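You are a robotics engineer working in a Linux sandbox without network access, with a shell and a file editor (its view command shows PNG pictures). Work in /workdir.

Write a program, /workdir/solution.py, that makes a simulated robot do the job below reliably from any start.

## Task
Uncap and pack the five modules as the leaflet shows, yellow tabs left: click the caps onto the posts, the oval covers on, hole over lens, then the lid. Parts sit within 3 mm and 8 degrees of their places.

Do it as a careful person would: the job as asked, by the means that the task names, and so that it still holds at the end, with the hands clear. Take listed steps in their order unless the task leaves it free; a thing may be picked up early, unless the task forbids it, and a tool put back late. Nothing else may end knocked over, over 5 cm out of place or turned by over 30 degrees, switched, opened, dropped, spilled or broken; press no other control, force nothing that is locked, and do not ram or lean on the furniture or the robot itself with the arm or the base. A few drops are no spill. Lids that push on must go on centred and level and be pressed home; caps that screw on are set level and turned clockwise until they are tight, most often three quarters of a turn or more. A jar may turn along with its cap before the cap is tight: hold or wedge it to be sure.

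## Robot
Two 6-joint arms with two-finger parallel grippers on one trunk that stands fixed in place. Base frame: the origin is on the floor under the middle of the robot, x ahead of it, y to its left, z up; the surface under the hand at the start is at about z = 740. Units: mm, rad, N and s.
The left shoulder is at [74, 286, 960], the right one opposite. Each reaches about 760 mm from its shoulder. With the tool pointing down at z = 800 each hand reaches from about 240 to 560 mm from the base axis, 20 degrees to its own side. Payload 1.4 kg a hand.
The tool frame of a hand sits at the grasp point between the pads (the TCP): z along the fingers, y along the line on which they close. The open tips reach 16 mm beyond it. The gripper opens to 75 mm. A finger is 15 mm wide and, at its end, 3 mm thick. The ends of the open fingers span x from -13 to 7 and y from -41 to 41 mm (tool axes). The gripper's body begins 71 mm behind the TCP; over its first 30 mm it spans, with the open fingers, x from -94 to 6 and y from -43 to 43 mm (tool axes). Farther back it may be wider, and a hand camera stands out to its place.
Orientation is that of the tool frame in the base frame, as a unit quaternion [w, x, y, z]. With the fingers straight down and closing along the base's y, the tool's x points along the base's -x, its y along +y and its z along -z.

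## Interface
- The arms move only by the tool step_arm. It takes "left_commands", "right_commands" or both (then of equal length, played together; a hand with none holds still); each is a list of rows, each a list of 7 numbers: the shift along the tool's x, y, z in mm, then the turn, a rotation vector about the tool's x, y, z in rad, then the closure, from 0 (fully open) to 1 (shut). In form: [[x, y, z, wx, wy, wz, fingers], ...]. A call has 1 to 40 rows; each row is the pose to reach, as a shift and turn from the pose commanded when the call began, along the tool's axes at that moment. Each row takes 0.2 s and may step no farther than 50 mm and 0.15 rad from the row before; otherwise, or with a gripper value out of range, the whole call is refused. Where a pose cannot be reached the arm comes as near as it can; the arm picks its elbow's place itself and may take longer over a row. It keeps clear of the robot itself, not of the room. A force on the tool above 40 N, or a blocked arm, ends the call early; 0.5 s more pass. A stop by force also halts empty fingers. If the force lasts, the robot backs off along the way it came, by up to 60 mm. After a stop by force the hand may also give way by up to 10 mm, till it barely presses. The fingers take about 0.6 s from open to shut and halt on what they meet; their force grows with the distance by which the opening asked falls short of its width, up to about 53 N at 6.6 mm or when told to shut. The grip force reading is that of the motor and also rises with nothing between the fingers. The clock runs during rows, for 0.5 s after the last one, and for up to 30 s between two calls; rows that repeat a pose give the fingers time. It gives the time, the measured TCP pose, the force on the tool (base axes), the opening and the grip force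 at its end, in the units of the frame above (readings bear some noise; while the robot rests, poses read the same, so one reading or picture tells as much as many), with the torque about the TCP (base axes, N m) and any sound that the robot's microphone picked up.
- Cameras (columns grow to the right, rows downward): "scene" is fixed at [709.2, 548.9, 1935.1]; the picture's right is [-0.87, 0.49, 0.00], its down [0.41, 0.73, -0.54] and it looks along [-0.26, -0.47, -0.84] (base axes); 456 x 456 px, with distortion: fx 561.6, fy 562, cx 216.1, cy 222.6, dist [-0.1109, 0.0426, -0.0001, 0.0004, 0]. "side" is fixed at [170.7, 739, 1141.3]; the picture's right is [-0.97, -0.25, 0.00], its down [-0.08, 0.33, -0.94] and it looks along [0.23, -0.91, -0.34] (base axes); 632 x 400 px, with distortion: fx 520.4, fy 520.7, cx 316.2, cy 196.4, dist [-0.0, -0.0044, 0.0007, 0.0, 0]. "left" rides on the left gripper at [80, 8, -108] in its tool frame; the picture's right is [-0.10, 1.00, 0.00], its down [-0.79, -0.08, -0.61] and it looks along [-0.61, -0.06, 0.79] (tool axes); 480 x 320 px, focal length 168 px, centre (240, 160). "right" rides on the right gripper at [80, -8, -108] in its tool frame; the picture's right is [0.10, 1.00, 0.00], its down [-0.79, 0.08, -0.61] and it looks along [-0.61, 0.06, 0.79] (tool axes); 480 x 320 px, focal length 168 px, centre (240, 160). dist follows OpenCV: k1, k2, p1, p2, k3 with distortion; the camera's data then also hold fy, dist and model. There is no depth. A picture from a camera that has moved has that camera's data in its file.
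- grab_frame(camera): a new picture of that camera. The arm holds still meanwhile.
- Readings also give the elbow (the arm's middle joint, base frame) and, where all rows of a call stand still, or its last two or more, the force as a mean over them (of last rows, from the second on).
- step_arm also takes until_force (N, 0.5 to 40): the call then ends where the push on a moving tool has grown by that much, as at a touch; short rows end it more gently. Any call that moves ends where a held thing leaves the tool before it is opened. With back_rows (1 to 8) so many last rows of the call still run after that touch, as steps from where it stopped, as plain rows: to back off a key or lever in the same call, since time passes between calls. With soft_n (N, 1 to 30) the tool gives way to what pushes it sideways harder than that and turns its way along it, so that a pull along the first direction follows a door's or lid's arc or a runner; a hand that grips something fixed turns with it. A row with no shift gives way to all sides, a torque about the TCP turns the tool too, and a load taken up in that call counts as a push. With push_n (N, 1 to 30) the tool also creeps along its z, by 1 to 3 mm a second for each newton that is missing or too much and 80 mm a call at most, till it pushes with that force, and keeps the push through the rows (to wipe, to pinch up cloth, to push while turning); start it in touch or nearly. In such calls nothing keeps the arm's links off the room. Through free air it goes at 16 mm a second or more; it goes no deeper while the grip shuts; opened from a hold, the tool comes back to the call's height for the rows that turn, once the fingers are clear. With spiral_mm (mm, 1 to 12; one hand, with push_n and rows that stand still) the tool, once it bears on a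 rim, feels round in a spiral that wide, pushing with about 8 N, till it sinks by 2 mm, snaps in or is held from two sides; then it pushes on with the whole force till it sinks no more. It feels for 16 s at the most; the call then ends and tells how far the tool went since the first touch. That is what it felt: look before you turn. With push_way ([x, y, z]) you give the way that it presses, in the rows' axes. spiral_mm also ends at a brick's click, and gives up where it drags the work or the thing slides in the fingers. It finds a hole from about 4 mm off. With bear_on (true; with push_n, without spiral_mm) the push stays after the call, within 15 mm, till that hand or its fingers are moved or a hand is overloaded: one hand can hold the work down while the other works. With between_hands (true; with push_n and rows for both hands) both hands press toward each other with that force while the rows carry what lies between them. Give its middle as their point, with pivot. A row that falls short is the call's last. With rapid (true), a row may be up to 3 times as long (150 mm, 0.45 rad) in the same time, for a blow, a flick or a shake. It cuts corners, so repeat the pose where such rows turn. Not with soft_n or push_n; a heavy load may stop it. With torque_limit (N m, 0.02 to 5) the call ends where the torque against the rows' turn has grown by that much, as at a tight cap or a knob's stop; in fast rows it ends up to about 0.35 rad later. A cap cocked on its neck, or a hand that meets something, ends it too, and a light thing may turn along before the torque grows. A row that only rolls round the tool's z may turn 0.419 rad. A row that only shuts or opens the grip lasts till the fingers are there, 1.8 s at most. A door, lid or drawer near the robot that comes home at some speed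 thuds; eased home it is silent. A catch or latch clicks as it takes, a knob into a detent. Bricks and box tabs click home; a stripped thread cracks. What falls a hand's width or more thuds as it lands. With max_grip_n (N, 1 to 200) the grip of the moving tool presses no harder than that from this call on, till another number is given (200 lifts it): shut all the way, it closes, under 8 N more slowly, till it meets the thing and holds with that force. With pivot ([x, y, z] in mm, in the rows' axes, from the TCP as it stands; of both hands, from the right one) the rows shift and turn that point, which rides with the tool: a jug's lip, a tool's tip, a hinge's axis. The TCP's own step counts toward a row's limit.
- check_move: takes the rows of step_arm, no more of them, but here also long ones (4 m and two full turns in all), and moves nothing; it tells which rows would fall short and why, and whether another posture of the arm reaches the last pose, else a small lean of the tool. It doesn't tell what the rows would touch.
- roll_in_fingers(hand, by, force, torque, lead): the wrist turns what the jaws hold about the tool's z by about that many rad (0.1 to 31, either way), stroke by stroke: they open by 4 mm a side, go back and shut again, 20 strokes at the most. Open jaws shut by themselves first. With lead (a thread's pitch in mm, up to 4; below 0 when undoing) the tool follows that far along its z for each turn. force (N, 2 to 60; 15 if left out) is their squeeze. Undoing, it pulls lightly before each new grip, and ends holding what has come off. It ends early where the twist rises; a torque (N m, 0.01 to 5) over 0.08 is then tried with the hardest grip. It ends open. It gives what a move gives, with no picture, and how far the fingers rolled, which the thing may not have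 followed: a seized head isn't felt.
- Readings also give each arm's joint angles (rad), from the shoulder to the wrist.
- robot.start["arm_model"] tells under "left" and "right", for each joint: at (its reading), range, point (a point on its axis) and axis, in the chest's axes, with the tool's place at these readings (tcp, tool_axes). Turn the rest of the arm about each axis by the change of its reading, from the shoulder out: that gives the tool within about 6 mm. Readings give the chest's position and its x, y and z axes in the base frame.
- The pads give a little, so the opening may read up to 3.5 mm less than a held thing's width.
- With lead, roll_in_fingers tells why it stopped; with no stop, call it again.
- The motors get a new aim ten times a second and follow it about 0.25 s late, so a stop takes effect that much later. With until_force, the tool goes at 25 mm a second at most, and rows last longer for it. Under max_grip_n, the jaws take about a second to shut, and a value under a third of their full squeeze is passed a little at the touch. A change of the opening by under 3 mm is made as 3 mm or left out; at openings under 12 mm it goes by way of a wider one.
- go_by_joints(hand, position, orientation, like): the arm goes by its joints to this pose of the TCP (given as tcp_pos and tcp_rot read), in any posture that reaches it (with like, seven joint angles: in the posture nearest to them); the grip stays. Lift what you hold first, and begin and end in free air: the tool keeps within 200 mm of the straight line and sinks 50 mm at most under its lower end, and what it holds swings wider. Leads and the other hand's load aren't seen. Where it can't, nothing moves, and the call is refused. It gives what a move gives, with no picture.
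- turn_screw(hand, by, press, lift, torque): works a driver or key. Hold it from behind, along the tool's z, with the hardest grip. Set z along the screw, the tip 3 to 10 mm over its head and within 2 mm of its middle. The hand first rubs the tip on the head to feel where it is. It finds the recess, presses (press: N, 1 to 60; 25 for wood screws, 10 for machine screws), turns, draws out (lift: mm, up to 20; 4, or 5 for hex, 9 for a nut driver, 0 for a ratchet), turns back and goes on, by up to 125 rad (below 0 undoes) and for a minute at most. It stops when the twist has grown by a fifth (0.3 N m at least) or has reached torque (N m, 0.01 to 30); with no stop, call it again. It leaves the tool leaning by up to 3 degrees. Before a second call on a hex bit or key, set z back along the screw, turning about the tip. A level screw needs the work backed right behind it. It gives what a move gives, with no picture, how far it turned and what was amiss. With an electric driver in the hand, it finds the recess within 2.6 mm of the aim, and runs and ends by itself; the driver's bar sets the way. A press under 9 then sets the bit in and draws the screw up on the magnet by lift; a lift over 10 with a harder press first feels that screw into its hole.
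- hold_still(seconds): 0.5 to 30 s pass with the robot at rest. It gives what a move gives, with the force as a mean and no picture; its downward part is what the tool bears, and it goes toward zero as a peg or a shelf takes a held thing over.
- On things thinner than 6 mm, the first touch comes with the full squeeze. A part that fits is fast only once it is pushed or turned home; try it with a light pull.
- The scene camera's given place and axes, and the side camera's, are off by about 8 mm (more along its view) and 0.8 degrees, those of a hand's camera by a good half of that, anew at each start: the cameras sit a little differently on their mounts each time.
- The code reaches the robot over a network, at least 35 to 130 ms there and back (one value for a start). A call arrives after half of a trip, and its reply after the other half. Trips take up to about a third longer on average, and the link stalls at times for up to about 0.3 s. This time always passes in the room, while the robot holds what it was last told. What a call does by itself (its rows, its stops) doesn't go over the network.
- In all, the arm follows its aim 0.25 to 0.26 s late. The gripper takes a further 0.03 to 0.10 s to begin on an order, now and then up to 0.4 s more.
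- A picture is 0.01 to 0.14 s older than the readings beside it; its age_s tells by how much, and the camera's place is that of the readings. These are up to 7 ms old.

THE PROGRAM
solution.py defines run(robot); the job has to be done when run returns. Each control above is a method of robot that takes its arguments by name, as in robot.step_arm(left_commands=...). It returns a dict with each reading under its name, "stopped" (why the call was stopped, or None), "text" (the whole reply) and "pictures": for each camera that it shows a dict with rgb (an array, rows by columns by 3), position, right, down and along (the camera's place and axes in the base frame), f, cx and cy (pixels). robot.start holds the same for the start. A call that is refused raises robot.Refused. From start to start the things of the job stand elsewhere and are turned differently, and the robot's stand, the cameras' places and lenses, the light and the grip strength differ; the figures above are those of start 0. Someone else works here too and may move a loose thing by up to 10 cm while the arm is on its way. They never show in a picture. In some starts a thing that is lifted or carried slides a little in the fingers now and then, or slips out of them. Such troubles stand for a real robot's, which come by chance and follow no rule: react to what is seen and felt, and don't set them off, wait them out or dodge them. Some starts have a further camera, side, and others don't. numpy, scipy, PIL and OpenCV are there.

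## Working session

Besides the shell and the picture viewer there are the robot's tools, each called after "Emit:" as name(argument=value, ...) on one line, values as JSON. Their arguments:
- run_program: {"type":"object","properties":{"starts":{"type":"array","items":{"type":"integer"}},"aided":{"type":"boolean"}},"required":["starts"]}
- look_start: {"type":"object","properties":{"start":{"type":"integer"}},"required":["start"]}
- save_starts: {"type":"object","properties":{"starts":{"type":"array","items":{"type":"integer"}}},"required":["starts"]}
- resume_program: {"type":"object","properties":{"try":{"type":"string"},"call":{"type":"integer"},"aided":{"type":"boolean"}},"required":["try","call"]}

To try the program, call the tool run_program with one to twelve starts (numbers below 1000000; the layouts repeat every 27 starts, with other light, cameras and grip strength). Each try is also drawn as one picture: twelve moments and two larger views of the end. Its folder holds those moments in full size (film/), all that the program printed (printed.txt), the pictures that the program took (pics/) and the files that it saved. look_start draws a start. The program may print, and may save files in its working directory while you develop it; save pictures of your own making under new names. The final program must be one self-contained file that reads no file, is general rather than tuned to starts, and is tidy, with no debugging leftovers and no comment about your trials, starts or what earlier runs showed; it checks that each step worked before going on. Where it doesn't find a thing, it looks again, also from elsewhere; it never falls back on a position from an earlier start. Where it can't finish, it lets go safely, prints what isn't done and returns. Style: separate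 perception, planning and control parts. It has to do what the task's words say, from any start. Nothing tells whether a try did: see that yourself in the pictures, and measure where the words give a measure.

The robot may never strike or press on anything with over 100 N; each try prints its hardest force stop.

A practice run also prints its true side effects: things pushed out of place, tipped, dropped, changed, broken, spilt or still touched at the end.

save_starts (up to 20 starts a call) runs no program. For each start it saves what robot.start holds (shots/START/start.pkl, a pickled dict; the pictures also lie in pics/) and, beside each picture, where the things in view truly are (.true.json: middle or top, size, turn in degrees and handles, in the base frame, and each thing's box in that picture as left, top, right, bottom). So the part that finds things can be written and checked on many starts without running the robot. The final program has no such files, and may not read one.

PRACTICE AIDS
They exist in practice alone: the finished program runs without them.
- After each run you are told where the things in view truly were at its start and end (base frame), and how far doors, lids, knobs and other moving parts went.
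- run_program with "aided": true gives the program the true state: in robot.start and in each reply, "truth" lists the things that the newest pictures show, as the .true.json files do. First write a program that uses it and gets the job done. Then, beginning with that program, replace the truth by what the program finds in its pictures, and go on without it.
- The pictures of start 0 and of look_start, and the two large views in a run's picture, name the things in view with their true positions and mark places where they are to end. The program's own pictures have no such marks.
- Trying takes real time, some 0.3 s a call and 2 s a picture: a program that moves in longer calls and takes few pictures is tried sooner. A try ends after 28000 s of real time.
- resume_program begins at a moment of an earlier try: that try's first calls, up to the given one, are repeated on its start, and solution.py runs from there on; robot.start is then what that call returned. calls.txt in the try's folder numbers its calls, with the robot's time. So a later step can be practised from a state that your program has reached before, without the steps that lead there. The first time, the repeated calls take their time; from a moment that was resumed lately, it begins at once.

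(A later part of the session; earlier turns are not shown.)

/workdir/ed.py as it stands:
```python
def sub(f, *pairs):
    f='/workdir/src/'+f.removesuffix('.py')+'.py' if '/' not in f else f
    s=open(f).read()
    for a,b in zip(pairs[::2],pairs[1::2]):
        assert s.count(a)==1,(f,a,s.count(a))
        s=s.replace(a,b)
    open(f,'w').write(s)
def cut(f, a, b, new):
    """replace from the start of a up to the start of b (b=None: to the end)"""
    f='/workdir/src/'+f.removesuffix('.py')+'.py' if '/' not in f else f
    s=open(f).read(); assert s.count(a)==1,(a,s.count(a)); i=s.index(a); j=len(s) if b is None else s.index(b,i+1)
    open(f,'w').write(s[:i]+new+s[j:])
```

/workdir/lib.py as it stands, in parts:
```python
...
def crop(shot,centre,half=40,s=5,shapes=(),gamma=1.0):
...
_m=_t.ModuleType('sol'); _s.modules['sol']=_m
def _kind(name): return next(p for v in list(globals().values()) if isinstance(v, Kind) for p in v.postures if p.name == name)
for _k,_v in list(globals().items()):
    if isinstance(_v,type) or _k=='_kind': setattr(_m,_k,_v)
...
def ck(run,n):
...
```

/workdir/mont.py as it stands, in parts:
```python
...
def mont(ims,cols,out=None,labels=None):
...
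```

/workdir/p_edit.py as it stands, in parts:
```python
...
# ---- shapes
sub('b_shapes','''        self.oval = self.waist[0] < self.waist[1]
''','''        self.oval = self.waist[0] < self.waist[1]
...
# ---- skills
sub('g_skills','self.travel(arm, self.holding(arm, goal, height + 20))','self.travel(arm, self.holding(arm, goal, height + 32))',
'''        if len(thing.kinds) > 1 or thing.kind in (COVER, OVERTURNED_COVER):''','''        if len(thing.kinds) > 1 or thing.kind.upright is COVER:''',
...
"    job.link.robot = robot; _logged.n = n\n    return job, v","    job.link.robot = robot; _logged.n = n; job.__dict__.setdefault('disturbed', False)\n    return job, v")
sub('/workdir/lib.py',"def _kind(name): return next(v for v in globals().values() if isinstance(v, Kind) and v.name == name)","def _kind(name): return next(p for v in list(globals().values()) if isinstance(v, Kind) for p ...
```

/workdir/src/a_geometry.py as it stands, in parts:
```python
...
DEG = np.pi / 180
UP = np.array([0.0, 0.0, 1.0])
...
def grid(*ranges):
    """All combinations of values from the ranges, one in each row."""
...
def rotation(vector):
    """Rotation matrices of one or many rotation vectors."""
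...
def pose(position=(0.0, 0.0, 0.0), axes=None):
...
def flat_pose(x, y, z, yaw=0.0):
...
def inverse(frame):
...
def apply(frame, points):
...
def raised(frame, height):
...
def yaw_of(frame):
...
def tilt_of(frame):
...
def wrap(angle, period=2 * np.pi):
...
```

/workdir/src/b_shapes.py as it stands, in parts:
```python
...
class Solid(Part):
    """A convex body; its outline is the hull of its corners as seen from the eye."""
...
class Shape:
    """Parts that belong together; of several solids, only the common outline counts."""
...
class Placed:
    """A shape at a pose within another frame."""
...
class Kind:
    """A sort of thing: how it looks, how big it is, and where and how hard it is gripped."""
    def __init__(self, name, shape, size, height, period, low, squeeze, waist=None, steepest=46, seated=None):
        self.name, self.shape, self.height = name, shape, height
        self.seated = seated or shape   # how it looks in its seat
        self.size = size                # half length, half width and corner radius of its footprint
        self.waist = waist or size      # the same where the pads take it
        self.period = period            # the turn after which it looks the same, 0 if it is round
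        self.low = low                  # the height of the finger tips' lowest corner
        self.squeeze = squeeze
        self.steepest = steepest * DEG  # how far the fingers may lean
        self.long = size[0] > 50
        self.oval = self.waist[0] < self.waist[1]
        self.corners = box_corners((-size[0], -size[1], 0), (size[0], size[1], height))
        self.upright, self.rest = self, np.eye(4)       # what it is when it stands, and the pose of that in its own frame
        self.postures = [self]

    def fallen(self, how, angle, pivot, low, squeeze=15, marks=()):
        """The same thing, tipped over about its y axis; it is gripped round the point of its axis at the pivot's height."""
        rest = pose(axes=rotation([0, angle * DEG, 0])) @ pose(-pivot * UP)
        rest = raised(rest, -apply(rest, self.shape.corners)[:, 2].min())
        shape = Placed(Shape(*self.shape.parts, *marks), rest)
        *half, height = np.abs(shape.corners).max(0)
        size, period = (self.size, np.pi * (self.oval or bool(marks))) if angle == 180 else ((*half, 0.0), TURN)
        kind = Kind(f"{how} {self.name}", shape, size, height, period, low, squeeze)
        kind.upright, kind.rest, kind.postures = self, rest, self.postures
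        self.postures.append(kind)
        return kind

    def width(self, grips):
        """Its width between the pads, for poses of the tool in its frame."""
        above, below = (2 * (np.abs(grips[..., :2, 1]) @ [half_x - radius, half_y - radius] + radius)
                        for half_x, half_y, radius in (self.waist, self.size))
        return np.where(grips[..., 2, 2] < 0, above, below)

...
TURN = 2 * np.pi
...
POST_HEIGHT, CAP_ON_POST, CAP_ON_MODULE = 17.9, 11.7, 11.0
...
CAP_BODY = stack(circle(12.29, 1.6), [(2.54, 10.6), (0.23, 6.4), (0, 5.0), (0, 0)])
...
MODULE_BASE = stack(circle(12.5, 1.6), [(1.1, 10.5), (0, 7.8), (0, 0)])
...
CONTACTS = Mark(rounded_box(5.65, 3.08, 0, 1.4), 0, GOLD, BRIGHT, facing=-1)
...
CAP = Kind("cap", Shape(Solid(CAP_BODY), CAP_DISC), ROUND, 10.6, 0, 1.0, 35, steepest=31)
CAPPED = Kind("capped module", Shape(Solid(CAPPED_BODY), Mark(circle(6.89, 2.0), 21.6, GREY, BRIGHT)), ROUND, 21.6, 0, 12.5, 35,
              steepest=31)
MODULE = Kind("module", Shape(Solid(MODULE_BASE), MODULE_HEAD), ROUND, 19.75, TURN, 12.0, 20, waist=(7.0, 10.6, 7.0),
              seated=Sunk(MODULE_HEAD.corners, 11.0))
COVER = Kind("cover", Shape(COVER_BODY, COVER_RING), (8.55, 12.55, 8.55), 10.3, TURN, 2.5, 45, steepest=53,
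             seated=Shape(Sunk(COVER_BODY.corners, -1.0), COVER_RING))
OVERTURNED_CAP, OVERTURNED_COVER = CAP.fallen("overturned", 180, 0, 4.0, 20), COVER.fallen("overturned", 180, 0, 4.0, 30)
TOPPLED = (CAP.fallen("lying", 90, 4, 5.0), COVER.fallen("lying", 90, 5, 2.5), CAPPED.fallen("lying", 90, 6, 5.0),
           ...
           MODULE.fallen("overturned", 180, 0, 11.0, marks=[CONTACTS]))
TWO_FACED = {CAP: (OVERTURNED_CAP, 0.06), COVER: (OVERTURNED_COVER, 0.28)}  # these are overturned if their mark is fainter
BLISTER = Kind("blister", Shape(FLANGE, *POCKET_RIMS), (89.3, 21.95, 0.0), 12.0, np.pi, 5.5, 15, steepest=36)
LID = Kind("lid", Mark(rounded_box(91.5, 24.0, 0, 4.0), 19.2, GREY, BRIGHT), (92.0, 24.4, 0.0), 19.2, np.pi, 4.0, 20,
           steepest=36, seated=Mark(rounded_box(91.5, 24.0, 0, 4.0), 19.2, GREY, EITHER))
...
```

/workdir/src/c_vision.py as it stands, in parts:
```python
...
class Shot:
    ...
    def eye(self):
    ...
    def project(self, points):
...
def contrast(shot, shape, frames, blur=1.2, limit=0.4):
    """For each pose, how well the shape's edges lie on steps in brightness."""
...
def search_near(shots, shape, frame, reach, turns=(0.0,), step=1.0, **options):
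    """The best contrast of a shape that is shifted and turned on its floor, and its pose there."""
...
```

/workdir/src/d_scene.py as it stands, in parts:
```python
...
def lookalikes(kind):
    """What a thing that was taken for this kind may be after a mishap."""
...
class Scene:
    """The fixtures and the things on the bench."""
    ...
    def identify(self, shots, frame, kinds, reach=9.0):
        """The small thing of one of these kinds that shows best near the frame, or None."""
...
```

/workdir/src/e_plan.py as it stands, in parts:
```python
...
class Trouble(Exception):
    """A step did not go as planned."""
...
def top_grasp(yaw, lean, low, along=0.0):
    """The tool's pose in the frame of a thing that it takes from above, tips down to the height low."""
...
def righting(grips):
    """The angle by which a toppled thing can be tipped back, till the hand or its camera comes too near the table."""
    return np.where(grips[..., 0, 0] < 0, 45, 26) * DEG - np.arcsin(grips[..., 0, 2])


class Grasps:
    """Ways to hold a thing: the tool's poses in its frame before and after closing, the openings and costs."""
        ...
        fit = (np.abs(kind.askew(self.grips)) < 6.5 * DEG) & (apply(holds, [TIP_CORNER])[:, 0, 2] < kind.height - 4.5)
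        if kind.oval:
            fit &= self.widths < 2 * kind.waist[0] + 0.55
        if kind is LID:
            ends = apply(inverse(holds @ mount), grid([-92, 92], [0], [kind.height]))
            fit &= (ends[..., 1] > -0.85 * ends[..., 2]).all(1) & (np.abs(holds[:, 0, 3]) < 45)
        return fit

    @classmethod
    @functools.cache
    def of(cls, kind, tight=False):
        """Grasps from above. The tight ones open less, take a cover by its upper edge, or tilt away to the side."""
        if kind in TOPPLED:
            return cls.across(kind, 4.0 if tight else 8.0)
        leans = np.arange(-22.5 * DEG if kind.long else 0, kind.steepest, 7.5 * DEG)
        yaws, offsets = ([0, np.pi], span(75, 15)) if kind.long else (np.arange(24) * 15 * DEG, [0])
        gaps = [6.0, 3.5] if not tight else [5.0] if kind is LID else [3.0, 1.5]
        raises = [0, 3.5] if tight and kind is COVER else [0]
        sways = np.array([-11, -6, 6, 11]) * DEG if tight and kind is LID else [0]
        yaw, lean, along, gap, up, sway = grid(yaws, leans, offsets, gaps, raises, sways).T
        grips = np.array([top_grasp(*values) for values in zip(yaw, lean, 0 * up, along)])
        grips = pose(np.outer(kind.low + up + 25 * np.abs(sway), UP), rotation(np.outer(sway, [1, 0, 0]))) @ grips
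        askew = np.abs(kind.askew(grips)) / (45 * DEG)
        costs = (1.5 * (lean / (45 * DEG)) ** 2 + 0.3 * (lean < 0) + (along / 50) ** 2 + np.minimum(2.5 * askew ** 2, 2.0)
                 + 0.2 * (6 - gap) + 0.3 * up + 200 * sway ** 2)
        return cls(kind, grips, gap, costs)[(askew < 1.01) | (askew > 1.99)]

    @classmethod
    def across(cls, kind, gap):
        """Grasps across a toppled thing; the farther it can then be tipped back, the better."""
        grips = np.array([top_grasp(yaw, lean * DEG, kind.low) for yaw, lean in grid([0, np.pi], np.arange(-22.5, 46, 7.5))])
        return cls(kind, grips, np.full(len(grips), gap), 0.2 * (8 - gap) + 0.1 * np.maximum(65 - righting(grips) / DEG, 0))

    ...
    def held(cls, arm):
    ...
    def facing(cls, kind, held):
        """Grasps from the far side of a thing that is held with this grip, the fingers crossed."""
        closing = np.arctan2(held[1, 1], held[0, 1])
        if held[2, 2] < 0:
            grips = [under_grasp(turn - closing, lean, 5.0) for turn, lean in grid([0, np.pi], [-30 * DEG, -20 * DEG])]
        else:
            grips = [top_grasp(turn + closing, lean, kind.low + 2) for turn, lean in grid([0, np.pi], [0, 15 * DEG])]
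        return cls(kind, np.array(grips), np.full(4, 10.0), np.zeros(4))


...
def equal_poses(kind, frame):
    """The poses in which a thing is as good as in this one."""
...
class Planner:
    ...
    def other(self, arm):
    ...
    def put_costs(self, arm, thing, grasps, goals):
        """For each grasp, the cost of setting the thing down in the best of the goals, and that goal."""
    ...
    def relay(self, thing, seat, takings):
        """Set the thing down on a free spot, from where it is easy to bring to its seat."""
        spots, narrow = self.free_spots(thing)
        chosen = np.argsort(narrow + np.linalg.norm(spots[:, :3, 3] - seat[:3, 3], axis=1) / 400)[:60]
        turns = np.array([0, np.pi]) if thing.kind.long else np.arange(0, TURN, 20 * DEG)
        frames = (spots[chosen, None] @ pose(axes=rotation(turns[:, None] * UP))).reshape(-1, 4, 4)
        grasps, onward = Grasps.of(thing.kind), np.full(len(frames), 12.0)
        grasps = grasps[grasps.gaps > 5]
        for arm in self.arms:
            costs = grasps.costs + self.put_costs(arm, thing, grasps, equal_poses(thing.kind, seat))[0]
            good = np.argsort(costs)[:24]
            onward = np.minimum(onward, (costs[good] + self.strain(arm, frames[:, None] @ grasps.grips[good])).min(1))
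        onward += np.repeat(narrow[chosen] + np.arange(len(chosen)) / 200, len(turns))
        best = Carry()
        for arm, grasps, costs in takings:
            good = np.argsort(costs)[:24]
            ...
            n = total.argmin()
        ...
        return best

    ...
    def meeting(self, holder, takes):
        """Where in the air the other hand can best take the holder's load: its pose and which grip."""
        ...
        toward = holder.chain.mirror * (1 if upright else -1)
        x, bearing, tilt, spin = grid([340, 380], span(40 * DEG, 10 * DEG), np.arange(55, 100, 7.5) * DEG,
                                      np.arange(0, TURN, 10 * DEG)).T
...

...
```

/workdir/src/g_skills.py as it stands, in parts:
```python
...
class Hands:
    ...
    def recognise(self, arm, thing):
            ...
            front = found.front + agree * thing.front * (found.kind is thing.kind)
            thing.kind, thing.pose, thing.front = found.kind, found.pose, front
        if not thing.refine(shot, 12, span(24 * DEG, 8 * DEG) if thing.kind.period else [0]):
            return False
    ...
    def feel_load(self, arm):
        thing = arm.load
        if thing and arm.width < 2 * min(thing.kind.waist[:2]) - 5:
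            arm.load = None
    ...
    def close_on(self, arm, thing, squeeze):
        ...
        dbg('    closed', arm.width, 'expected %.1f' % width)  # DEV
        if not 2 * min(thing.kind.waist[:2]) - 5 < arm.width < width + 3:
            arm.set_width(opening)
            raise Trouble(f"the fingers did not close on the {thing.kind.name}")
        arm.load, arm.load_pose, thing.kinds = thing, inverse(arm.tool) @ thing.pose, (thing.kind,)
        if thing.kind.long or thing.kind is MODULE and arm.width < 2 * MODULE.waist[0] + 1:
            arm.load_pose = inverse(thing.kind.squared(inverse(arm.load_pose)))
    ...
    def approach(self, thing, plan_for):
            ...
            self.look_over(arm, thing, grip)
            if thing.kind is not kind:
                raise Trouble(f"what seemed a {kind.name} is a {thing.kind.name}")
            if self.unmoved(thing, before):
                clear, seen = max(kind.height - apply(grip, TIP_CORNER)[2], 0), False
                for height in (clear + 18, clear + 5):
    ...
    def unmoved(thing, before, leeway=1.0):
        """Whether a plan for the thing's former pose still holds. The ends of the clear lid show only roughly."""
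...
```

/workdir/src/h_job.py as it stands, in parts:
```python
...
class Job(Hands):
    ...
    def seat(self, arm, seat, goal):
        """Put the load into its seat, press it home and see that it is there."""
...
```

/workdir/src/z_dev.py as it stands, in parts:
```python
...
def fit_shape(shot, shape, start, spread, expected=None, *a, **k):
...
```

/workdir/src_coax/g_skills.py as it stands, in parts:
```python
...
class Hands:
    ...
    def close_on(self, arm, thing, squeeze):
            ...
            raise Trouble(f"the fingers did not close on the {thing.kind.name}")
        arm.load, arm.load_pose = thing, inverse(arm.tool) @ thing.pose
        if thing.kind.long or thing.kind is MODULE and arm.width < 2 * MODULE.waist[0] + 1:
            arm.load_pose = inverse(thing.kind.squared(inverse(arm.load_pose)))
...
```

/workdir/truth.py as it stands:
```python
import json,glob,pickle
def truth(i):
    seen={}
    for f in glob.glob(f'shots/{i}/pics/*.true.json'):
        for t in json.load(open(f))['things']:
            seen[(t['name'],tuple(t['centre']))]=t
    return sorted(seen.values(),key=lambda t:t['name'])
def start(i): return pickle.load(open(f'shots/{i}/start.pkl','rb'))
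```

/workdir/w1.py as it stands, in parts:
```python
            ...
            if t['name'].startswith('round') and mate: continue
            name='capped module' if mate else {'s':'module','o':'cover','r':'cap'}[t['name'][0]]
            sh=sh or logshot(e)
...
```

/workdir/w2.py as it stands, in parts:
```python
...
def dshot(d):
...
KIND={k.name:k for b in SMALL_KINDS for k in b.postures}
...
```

```bash
cd /workdir && python - <<'E'
from ed import *
sub('e_plan', """            grips = [top_grasp(turn + closing, lean, kind.low + 2) for turn, lean in grid([0, np.pi], [0, 15 * DEG])]
        return cls(kind, np.array(grips), np.full(4, 10.0), np.zeros(4))
""", """            grips = [top_grasp(turn + closing, lean * DEG, kind.low + 2) for turn, lean in grid([0, np.pi], [0, 15, 28])]
        grips = np.array(grips)
        return cls(kind, grips, np.full(len(grips), 10.0), 3 * (1 - np.abs(grips[:, 2, 2])) * (held[2, 2] > 0))
""", "np.arange(55, 100, 7.5) * DEG,", "np.arange(55, 110, 7.5) * DEG,")
E
cat > w3.py <<'E'
from lib import *
job=ck('054_start1097',1518); P=job.planner; th=job.right.load
for kind in (OVERTURNED_COVER,OVERTURNED_CAP):
  for h in job.arms:
    h.load=th; P.other(h).load=None
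    for lean in (0,15,30,45):
        h.load_pose=inverse(top_grasp(0,lean*DEG,4))@kind.rest
        try: pl,g=P.meeting(h,Grasps.facing(kind.upright,inverse(h.load_pose))); print(kind.name,h.side,lean,pl[:3,3],pl[:3,2],'%.0f'%(180-tilt_of(g.grips)/DEG))
        except Trouble as t: print(kind.name,h.side,lean,t)
E
python w3.py
```

```text
overturned cover left 0 [380.   0. 870.] [ 0.17 -0.97 -0.17] 28
overturned cover left 15 [380.   0. 870.] [ 0.17 -0.97 -0.17] 28
overturned cover left 30 [380.   0. 870.] [-0.33 -0.92  0.22] 0
overturned cover left 45 [380.   0. 870.] [-0.32 -0.88  0.34] 0
overturned cover right 0 [380.   0. 870.] [ 0.34  0.93 -0.17] 28
overturned cover right 15 [380.   0. 870.] [ 0.34  0.93 -0.17] 28
overturned cover right 30 [380.   0. 870.] [-0.33  0.92  0.22] 0
overturned cover right 45 [380.   0. 870.] [-0.32  0.88  0.34] 0
overturned cap left 0 [380.   0. 870.] [ 0.17 -0.97 -0.17] 28
overturned cap left 15 [380.   0. 870.] [ 0.17 -0.97 -0.17] 28
overturned cap left 30 [380.   0. 870.] [-0.33 -0.92  0.22] 0
overturned cap left 45 [380.   0. 870.] [-0.32 -0.88  0.34] 0
overturned cap right 0 [380.   0. 870.] [ 0.34  0.93 -0.17] 28
overturned cap right 15 [380.   0. 870.] [ 0.34  0.93 -0.17] 28
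overturned cap right 30 [380.   0. 870.] [-0.33  0.92  0.22] 0
overturned cap right 45 [380.   0. 870.] [-0.32  0.88  0.34] 0
```

```bash
cd /workdir && python - <<'E'
from ed import *
cut('b_shapes', "    def fallen(self, how", "    def width(self, grips)", '''    def fallen(self, angle, pivot, low, roll=0, squeeze=15, marks=()):
        """The same thing, tipped over about the y axis; it is gripped round the point of its own axis at the pivot's height."""
        rest = pose(axes=rotation([0, angle * DEG, 0])) @ flat_pose(0, 0, -pivot, roll * DEG)
        rest = raised(rest, -apply(rest, self.shape.corners)[:, 2].min())
        shape = Placed(Shape(*self.shape.parts, *marks), rest)
        *half, height = np.abs(shape.corners).max(0)
        if angle == 180:
            kind = Kind("overturned " + self.name, shape, self.size, height, np.pi * (self.oval or bool(marks)), low, squeeze)
        else:
            kind = Kind("lying " + self.name, shape, (*half, 0.0), height, TURN, low, squeeze)
        kind.upright, kind.rest, kind.tipped, kind.postures = self, rest, angle * DEG, self.postures
        kind.thinnest = min(self.thinnest, self.height)
        self.postures.append(kind)
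        return kind

''')
sub('b_shapes', """        self.upright, self.rest = self, np.eye(4)       # what it is when it stands, and the pose of that in its own frame
        self.postures = [self]
""", """        self.thinnest = 2 * min(self.waist[:2])
        self.upright, self.rest = self, np.eye(4)       # what it is when it stands, and the pose of that in its own frame
        self.tipped, self.postures = 0.0, [self]
""")
cut('b_shapes', "OVERTURNED_CAP, OVERTURNED_COVER =", "TWO_FACED", '''OVERTURNED_CAP, OVERTURNED_COVER = CAP.fallen(180, 0, 4.0, squeeze=20), COVER.fallen(180, 0, 4.0, squeeze=30)
TOPPLED = (CAP.fallen(90, 4, 5.0), COVER.fallen(90, 5, 2.5), CAPPED.fallen(90, 6, 5.0),
           *(MODULE.fallen(angle, 5, 5.0, roll) for angle, roll in ((90, 0), (90, 45), (90, 90), (90, 135), (105, 90), (122, 0))),
           CAPPED.fallen(180, 0, 12.0, marks=[CONTACTS]), MODULE.fallen(180, 0, 11.0, marks=[CONTACTS]))
''')
sub('e_plan', """    return np.where(grips[..., 0, 0] < 0, 45, 26) * DEG - np.arcsin(grips[..., 0, 2])
""", """    across = np.abs(grips[..., 0, 1]) < 0.5
    return across * (np.where(grips[..., 0, 0] < 0, 49, 26) * DEG - np.arcsin(grips[..., 0, 2]))
""", "            return cls.across(kind, 4.0 if tight else 8.0)\n", "            return cls.across(kind, tight)\n")
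cut('e_plan', "    def across(cls, kind, gap):", "    @classmethod\n    def held", '''    def across(cls, kind, tight):
        """Grasps of a toppled thing; the farther it can then be tipped back, the better."""
        yaws, gaps, raises = (np.arange(4) * np.pi / 2, [4.0, 2.0], [0, 6]) if tight else ([0, np.pi], [8.0], [0])
        yaw, lean, gap, up = grid(yaws, np.arange(-22.5, 46, 7.5) * DEG, gaps, raises).T
        grips = np.array([top_grasp(*values) for values in zip(yaw, lean, kind.low + up)])
        return cls(kind, grips, gap, 0.2 * (8 - gap) + 0.4 * up + 0.1 * np.clip(65 - righting(grips) / DEG, 0, 30))

''')
sub('e_plan', """        \"\"\"Set the thing down on a free spot, from where it is easy to bring to its seat.\"\"\"
""", """        \"\"\"Set the thing down on a free spot near its seat, from where it is easy to bring there, or to stand up.\"\"\"
""", "grasps, onward = Grasps.of(thing.kind), np.full(len(frames), 12.0)", "grasps, onward = Grasps.of(thing.kind), np.full(len(frames), np.inf)",
"            costs = grasps.costs + self.put_costs(arm, thing, grasps, equal_poses(thing.kind, seat))[0]\n",
"            costs = grasps.costs + (thing.kind not in TOPPLED and self.put_costs(arm, thing, grasps, equal_poses(thing.kind, seat))[0])\n")
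sub('g_skills', "        if thing and arm.width < 2 * min(thing.kind.waist[:2]) - 5:", "        if thing and arm.width < thing.kind.thinnest - 5:",
"        if not 2 * min(thing.kind.waist[:2]) - 5 < arm.width < width + 3:", "        if not thing.kind.thinnest - 5 < arm.width < width + 3:",
"arm.width < 2 * MODULE.waist[0] + 1:", "arm.width < MODULE.thinnest + 1:",
"            thing.kind, thing.pose, thing.front = found.kind, found.pose, front\n", "            thing.kind, thing.kinds, thing.pose, thing.front = found.kind, (found.kind,), found.pose, front\n",
"        arm.load, arm.load_pose, thing.kinds = thing, inverse(arm.tool) @ thing.pose, (thing.kind,)\n", "        arm.load, arm.load_pose = thing, inverse(arm.tool) @ thing.pose\n",
"""            if thing.kind is not kind:
                raise Trouble(f"what seemed a {kind.name} is a {thing.kind.name}")
            if self.unmoved(thing, before):
""", """            if thing.kind.name != kind.name:
                raise Trouble(f"what seemed a {kind.name} is a {thing.kind.name}")
            if self.unmoved(thing, before):
""")
sub('z_dev', "def _kind(name): return next(p for v in list(globals().values()) if isinstance(v, Kind) for p in v.postures if p.name == name)\nKind.__reduce__ = lambda self: (_kind, (self.name,))",
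 "def _kind(name, k=0): return [p for v in (CAP, CAPPED, MODULE, COVER, BLISTER, LID) for p in v.postures if p.name == name][k]\nKind.__reduce__ = lambda self: (_kind, (self.name, [p for p in self.postures if p.name == self.name].index(self)))")
sub('/workdir/lib.py', "def _kind(name): return next(p for v in list(globals().values()) if isinstance(v, Kind) for p in v.postures if p.name == name)", "def _kind(name, k=0): return [p for v in (CAP, CAPPED, MODULE, COVER, BLISTER, LID) for p in v.postures if p.name == name][k]")
E
cat > w4.py <<'E'
from w2 import *
import collections,time
sc=Scene(); res=collections.defaultdict(list); t0=time.time(); ims=[];labs=[]
keys=list(dict.fromkeys((d['run'],d['key']) for d in D))
for key in keys:
    S=sorted([d for d in D if (d['run'],d['key'])==key],key=lambda d:d['dist'])
    for d in S[::3]:
        sh=dshot(d); up=KIND[d['name']]
        fl=d['c'][2]-(12.6 if d['name']!='cover' else 8.6); fl=min([740,748,750],key=lambda z:abs(z-fl)); sc.floor_at=lambda p:fl
        out=[]
        for k in lookalikes(up):
            f=sc.identify([sh],flat_pose(*d['c'][:2],fl),[k],9)
            if f: out.append((round(float(f.score),2),f.kind.name,round(f.kind.tipped/DEG),round(yaw_of(f.pose)/DEG),f))
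        out.sort(key=lambda o:-o[0])
        print(d['run'][-4:],d['name'],d['t']['tilt'],d['t']['yaw'],'%d'%d['dist'],[o[:4] for o in out[:3]])
        if out and d['name']=='module':
            f=out[0][4]; h=int(22*168/d['dist']*1.15)
            ims.append(cv2.resize(crop(sh,sh.project(d['c']),h,max(1,round(100/h)),[(f.kind.shape,f.pose)],.6),(190,190))); labs.append('%.2f %s'%(f.score,f.kind.name[:11]))
mont(ims,8,'v/a.png',labs); print(time.time()-t0)
E
python w4.py | sed "s/'//g; s/lying /L/g; s/capped module/CM/g; s/module/M/g; s/overturned /O/g"
```

```text
1083 CM 90 49.0 134 [(0.15, LCM, 90, -41)]
1083 CM 90 49.0 159 []
1083 CM 90 49.0 180 [(0.22, LCM, 90, -40), (0.2, Lcap, 90, -40)]
1083 CM 90 49.0 194 []
1083 CM 90 49.0 306 []
1085 CM 90 -83.0 190 []
1085 CM 90 -83.0 213 [(0.31, LCM, 90, 1)]
1085 CM 90 -83.0 216 [(0.34, LCM, 90, 2), (0.22, LM, 122, -2), (0.2, LM, 90, -20)]
1085 CM 90 -83.0 238 [(0.37, LCM, 90, 2), (0.28, LM, 105, -22), (0.22, LM, 90, -13)]
1085 CM 90 -83.0 292 []
1085 CM 90 -28.0 162 [(0.16, Lcap, 90, 164)]
1085 CM 90 -28.0 195 []
1085 CM 90 -28.0 206 [(0.22, LM, 122, 61)]
1085 CM 90 -28.0 223 [(0.36, LM, 122, 64), (0.2, Lcap, 90, -21)]
1085 CM 90 -28.0 277 [(0.46, LCM, 90, -117), (0.31, LM, 90, -120), (0.21, LM, 90, -120)]
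1085 M 90 -104.0 141 []
1085 M 90 -104.0 155 []
1085 M 90 -104.0 187 [(0.41, LM, 90, -12), (0.24, LM, 105, -9)]
1085 M 90 -104.0 200 [(0.35, LM, 90, -14), (0.2, LM, 90, -17), (0.2, LM, 105, -15)]
1085 M 90 -104.0 266 [(0.18, M, 0, 42), (0.18, LM, 90, -118)]
1089 CM 90 80.0 157 [(0.41, LCM, 90, -10)]
1089 CM 90 80.0 168 [(0.4, LCM, 90, -11), (0.15, Lcap, 90, -9)]
1089 CM 90 80.0 218 [(0.44, LCM, 90, -11), (0.23, LM, 105, -8), (0.19, Lcap, 90, -17)]
1089 CM 90 80.0 259 [(0.44, LCM, 90, -10)]
1089 CM 90 80.0 314 []
1089 M 90 103.0 183 []
1089 M 90 103.0 202 [(0.18, Lcap, 90, 47)]
1089 M 90 103.0 240 [(0.25, LM, 90, -166), (0.17, Lcap, 90, -165)]
1089 M 90 103.0 306 [(0.33, LM, 90, -166), (0.25, Lcap, 90, -170), (0.19, LM, 90, -168)]
1089 M 90 103.0 317 [(0.34, LM, 90, -170)]
1089 CM 90 87.0 169 [(0.35, LCM, 90, 0), (0.18, LM, 122, -4)]
1089 CM 90 87.0 210 [(0.34, LCM, 90, -5), (0.21, Lcap, 90, -2)]
1089 CM 90 87.0 214 [(0.48, LCM, 90, -3), (0.25, LM, 90, 3), (0.22, LM, 122, -13)]
1089 CM 90 111.0 166 [(0.2, LCM, 90, 21), (0.18, Lcap, 90, 23)]
1089 CM 90 111.0 212 [(0.2, LCM, 90, 21)]
1089 CM 90 111.0 278 [(0.23, LCM, 90, 21), (0.18, Lcap, 90, 20)]
1089 M 90 112.0 164 [(0.27, LM, 90, -158), (0.21, LM, 90, -159)]
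1089 M 90 112.0 200 [(0.44, LM, 90, -157), (0.24, LM, 90, -150), (0.19, LM, 90, -158)]
1089 M 90 112.0 211 [(0.34, LM, 90, -160), (0.28, LM, 90, -154), (0.18, LM, 90, -156)]
1089 M 90 112.0 270 [(0.47, LM, 90, -160), (0.41, LM, 90, -151), (0.29, LM, 90, -165)]
1089 M 90 112.0 311 [(0.47, LM, 90, -157)]
1089 cover 90 59.0 169 [(0.45, Lcover, 90, 62)]
1089 cover 90 59.0 210 [(0.36, Lcover, 90, 61)]
1089 cover 90 59.0 216 [(0.46, Lcover, 90, -119)]
1089 cover 90 59.0 222 [(0.45, Lcover, 90, 62)]
1089 cover 90 59.0 230 [(0.43, Lcover, 90, 61)]
1097 CM 90 -122.0 165 []
1097 CM 90 -122.0 182 []
1097 CM 90 -122.0 201 []
1097 CM 90 -122.0 261 [(0.35, LCM, 90, -31), (0.24, LM, 122, -23), (0.2, LM, 105, -28)]
1097 CM 90 -122.0 286 [(0.24, LCM, 90, -34)]
1097 M 90 111.0 186 [(0.3, LM, 90, -161)]
1097 M 90 111.0 227 [(0.42, LM, 122, -161), (0.38, LM, 90, -159), (0.27, LM, 90, -156)]
1097 M 90 111.0 261 [(0.37, LM, 90, -160), (0.32, LM, 90, -159)]
1097 M 90 111.0 298 [(0.34, LM, 90, -160), (0.29, LM, 90, -157), (0.21, LM, 90, -161)]
1097 M 90 111.0 317 [(0.5, LM, 90, -158), (0.29, LM, 90, -153), (0.29, LM, 122, 123)]
1097 M 122 -84.0 129 [(0.45, LM, 122, -83)]
1097 M 122 -84.0 151 [(0.32, LM, 122, -84)]
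1097 M 122 -84.0 206 [(0.49, LM, 122, -84)]
1097 M 122 -84.0 214 [(0.52, LM, 122, -84)]
1097 M 122 -84.0 306 [(0.28, LM, 122, -91), (0.17, LM, 90, 80)]
1097 cover 180 141.0 165 [(0.6, Ocover, 180, 142), (0.6, Ocover, 180, 142)]
1097 cover 180 141.0 212 [(0.6, Ocover, 180, 141), (0.6, Ocover, 180, 141)]
1097 cover 180 141.0 221 [(0.55, Ocover, 180, 135), (0.55, Ocover, 180, 135)]
1097 cover 180 141.0 228 [(0.6, Ocover, 180, 140), (0.6, Ocover, 180, 140)]
1097 cover 180 141.0 233 [(0.6, Ocover, 180, 140), (0.6, Ocover, 180, 140), (0.25, Lcover, 90, -40)]
1097 cover 180 -146.0 167 [(0.5, Ocover, 180, 34), (0.5, Ocover, 180, 34)]
1097 cover 180 -146.0 181 [(0.5, Ocover, 180, 34), (0.5, Ocover, 180, 34)]
1097 cover 180 -146.0 275 [(0.48, Ocover, 180, 33), (0.48, Ocover, 180, 33)]
1097 cover 180 -146.0 283 [(0.55, Ocover, 180, 34), (0.55, Ocover, 180, 34)]
1097 cover 180 -146.0 310 [(0.59, Ocover, 180, 32), (0.59, Ocover, 180, 32), (0.42, Lcover, 90, 27)]
t557 M 105 -95.0 180 [(0.16, LM, 90, 15), (0.14, LM, 105, -1)]
t557 M 105 -95.0 229 [(0.23, LM, 105, -1), (0.21, LM, 90, 5)]
t557 M 105 -95.0 237 [(0.27, LM, 105, -2), (0.26, LM, 90, 8), (0.2, LM, 122, 14)]
t557 M 105 -95.0 256 [(0.22, LM, 90, 156), (0.22, LM, 122, -18), (0.19, LM, 90, 150)]
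t557 M 105 -95.0 289 [(0.27, LM, 105, 1), (0.24, LM, 122, -5)]
59.61418008804321
```

View /workdir/v/a.png

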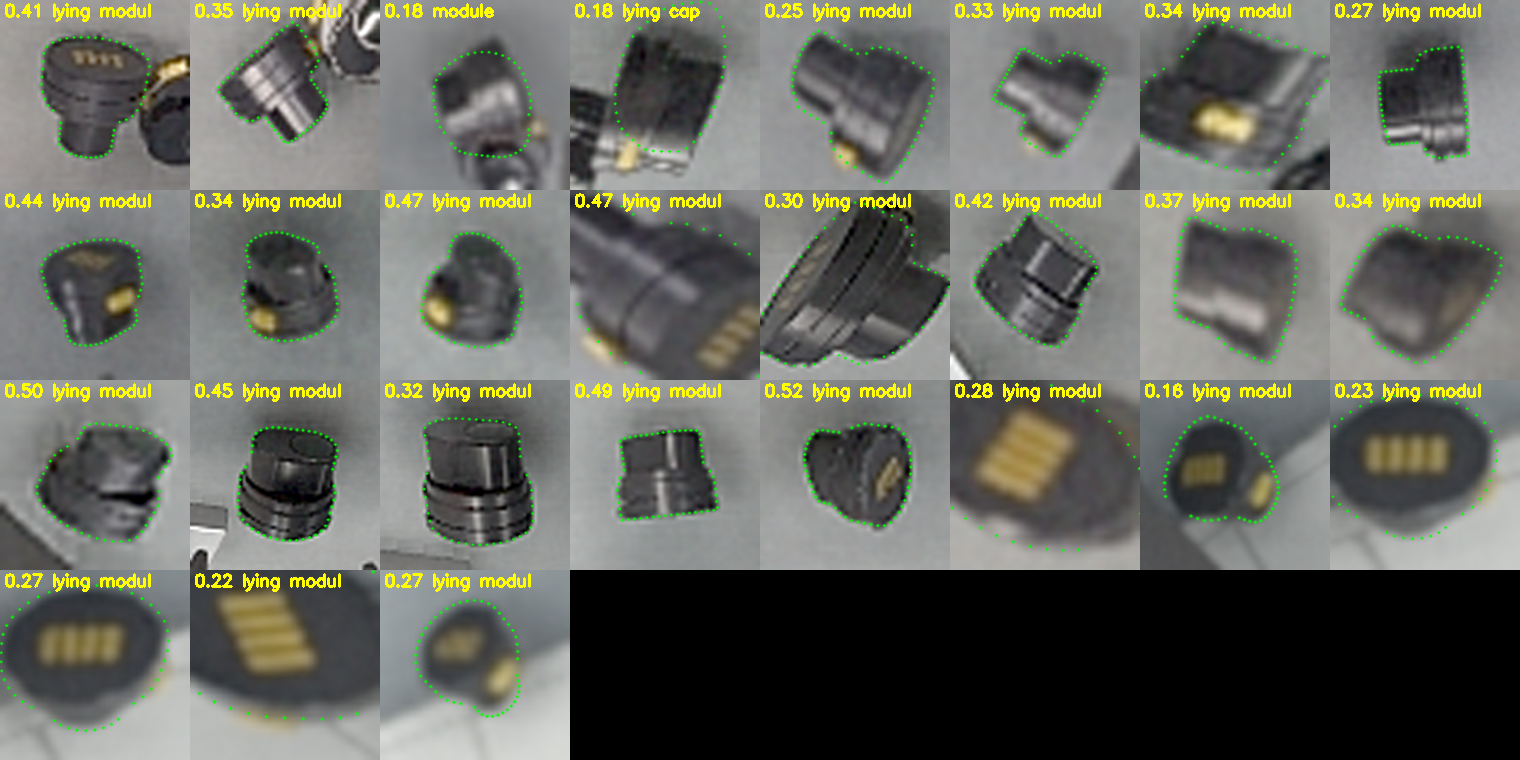

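```bash
cd /workdir && cat > w5.py <<'E'
from w2 import *
import collections,time,sys
keys=list(dict.fromkeys((d['run'],d['key']) for d in D))
DIR={('1083',49):-41,('1085',-83):2,('1085',-28):-117,('1085',-104):-13,('1089',80):-10,('1089',103):-167,('1089',87):-3,('1089',111):21,('1089',112):-158,('1097',-122):-32,('1097',111):-159,('1097',-84):-84,('t557',-95):-3}
CAP_ON=CAP_BODY+CAP_ON_MODULE*UP
def variant(name,kindsfor,step,reaches,spread,rolltilt):
    ok=collections.Counter(); shares=[]; t0=time.time()
    for key in keys:
        S=sorted([d for d in D if (d['run'],d['key'])==key and d['dist']<260 and d['name']!='cover'],key=lambda d:d['dist'])
        for d in S[::2]:
            sh=dshot(d); fl=d['c'][2]-12.6; fl=min([740,748,750],key=lambda z:abs(z-fl)); out=[]
            for k,shape in kindsfor(d['name']):
                st=search_near([sh],shape,flat_pose(*d['c'][:2],fl),9,np.arange(0,k.period+1e-3,step*DEG),1.5,blur=.8)[1]
                fit=fit_shape(sh,shape,st,spread,reaches=reaches)
                out.append((contrast(sh,shape,fit.pose[None],blur=.6,limit=.6)[0]*fit.share**2*(1 if k.upright is k else .9),fit.share,k,yaw_of(fit.pose)/DEG))
            s,share,k,yaw=max(out,key=lambda o:o[0]); good=k.name.startswith('lying') and abs(wrap((yaw-DIR[d['run'][-4:],d['t']['yaw']])*DEG,TURN))<25*DEG
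            ok[d['name'][:3],'good' if good else 'bad','>.72' if share>.72 and s>.12 else '>.6' if share>.6 and s>.1 else 'low']+=1
    print(name,sorted(ok.items()),'%.0fs'%(time.time()-t0))
base=lambda n:[(k,k.shape) for k in KIND[n].postures]
two=Shape(Solid(MODULE_BASE),Solid(CAP_ON),CAPPED.shape.parts[1])
alt=lambda n:[(k,Placed(two,k.rest) if k.name=='lying capped module' else k.shape) for k in KIND[n].postures]
sp=[3,3,1,1e-3,1e-3,.3]
V={'a':('base',base,20,(2,1.5),sp,0),'b':('reach',base,20,(4,2.5,1.5),sp,0),'c':('two',alt,20,(4,2.5,1.5),sp,0),'d':('two15',alt,12,(3,2,1.5),[3,3,2,1e-3,.05,.3],0)}
for v in sys.argv[1]: variant(*V[v])
E
(python w5.py ab & python w5.py cd; wait) | sed "s/[()',]//g"
```

```text
base [cap bad >.6 2 cap bad >.72 1 cap bad low 4 cap good >.6 6 cap good >.72 20 cap good low 1 mod bad low 2 mod good >.6 3 mod good >.72 24 mod good low 1] 29s
reach [cap bad >.6 2 cap bad >.72 1 cap bad low 4 cap good >.6 5 cap good >.72 20 cap good low 2 mod bad >.6 1 mod bad low 1 mod good >.6 3 mod good >.72 25] 30s
two [cap bad >.6 3 cap bad low 4 cap good >.6 6 cap good >.72 21 mod bad >.6 1 mod bad low 1 mod good >.6 3 mod good >.72 25] 31s
two15 [cap bad >.6 4 cap bad >.72 2 cap bad low 1 cap good >.6 2 cap good >.72 23 cap good low 2 mod good >.6 3 mod good >.72 27] 46s
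```

```bash
cd /workdir && ls && wc -l src/*.py
```

```text
a1.py
a2.py
a3.py
ba.py
capped.pkl
ck.py
devlib.py
dips.pkl
dips.py
dv.sh
e1.py
e10.py
e11.py
e12.py
e13.py
e14.py
e15.py
e16.py
e17.py
e18.py
e2.py
e20.py
e21.py
e22.py
e23.py
e24.py
e25.py
e26.py
e27.py
e3.py
e4.py
e5.py
e6.py
e7.py
e8.py
e9.py
ed.py
ed1.py
ed10.py
ed11.py
ed2.py
ed3.py
ed4.py
ed5.py
ed6.py
ed7.py
ed8.py
ed9.py
edge.py
fallen.pkl
fric.pkl
fric2.pkl
g1.py
g2.py
gauge.pkl
grip.pkl
h1.py
h2.py
handback.pkl
ins.pkl
insp.pkl
jl.py
k1.py
k10.py
k2.pkl
k2.py
k3.py
k4.py
k5.py
k6.py
k7.pkl
k7.py
k8.py
k9.pkl
k9.py
lib.py
lid0.pkl
lidv.py
lp.py
m1.py
m10.py
m2.py
m3.py
m4.py
m5.py
m6.py
m7.py
m8.py
m9.py
mk.sh
mods.pkl
mont.py
nd.npy
nd.py
nd2.py
old
p1.py
p2.py
p3.pkl
p3.py
p_edit.py
p_tmp.py
pics
plate.pkl
plate2.pkl
plot.py
q1.py
q10.py
q11.py
q12.py
q13.py
q2.py
q3.py
q4.py
q5.py
q6.py
q7.py
q8.py
q9.py
r1.py
r10.py
r11.py
r12.py
r13.py
r14.py
r15.py
r16.py
r17.py
r18.py
r19.py
r2.py
r20.py
r3.py
r4.py
r5.py
r6.py
r7.py
r8.py
r9.py
runs
s1.py
s2.py
s3.py
s4.py
s5.py
s6.py
s7.py
sh.sh
shots
solution.py
src
src_bak1
src_bak2
src_bak3
src_bak4
src_bak5
src_bak6
src_bak7
src_bak8
src_coax
start0
t.py
t1.py
t10.py
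t11.py
t12.py
t2.py
t3.py
t4.py
t5.py
t6.py
t7.py
t8.py
t9.py
tr.py
truth.py
u1.py
u2.py
u3.py
u4.py
u5.py
u6.py
u7.py
u8.py
u9.py
up.py
v
w1.py
w2.py
w3.py
w4.py
w5.py
x_common.py
   202 src/a_geometry.py
   344 src/b_shapes.py
   386 src/c_vision.py
   340 src/d_scene.py
   458 src/e_plan.py
   340 src/f_arm.py
   588 src/g_skills.py
   337 src/h_job.py
    63 src/z_dev.py
  3058 total
```

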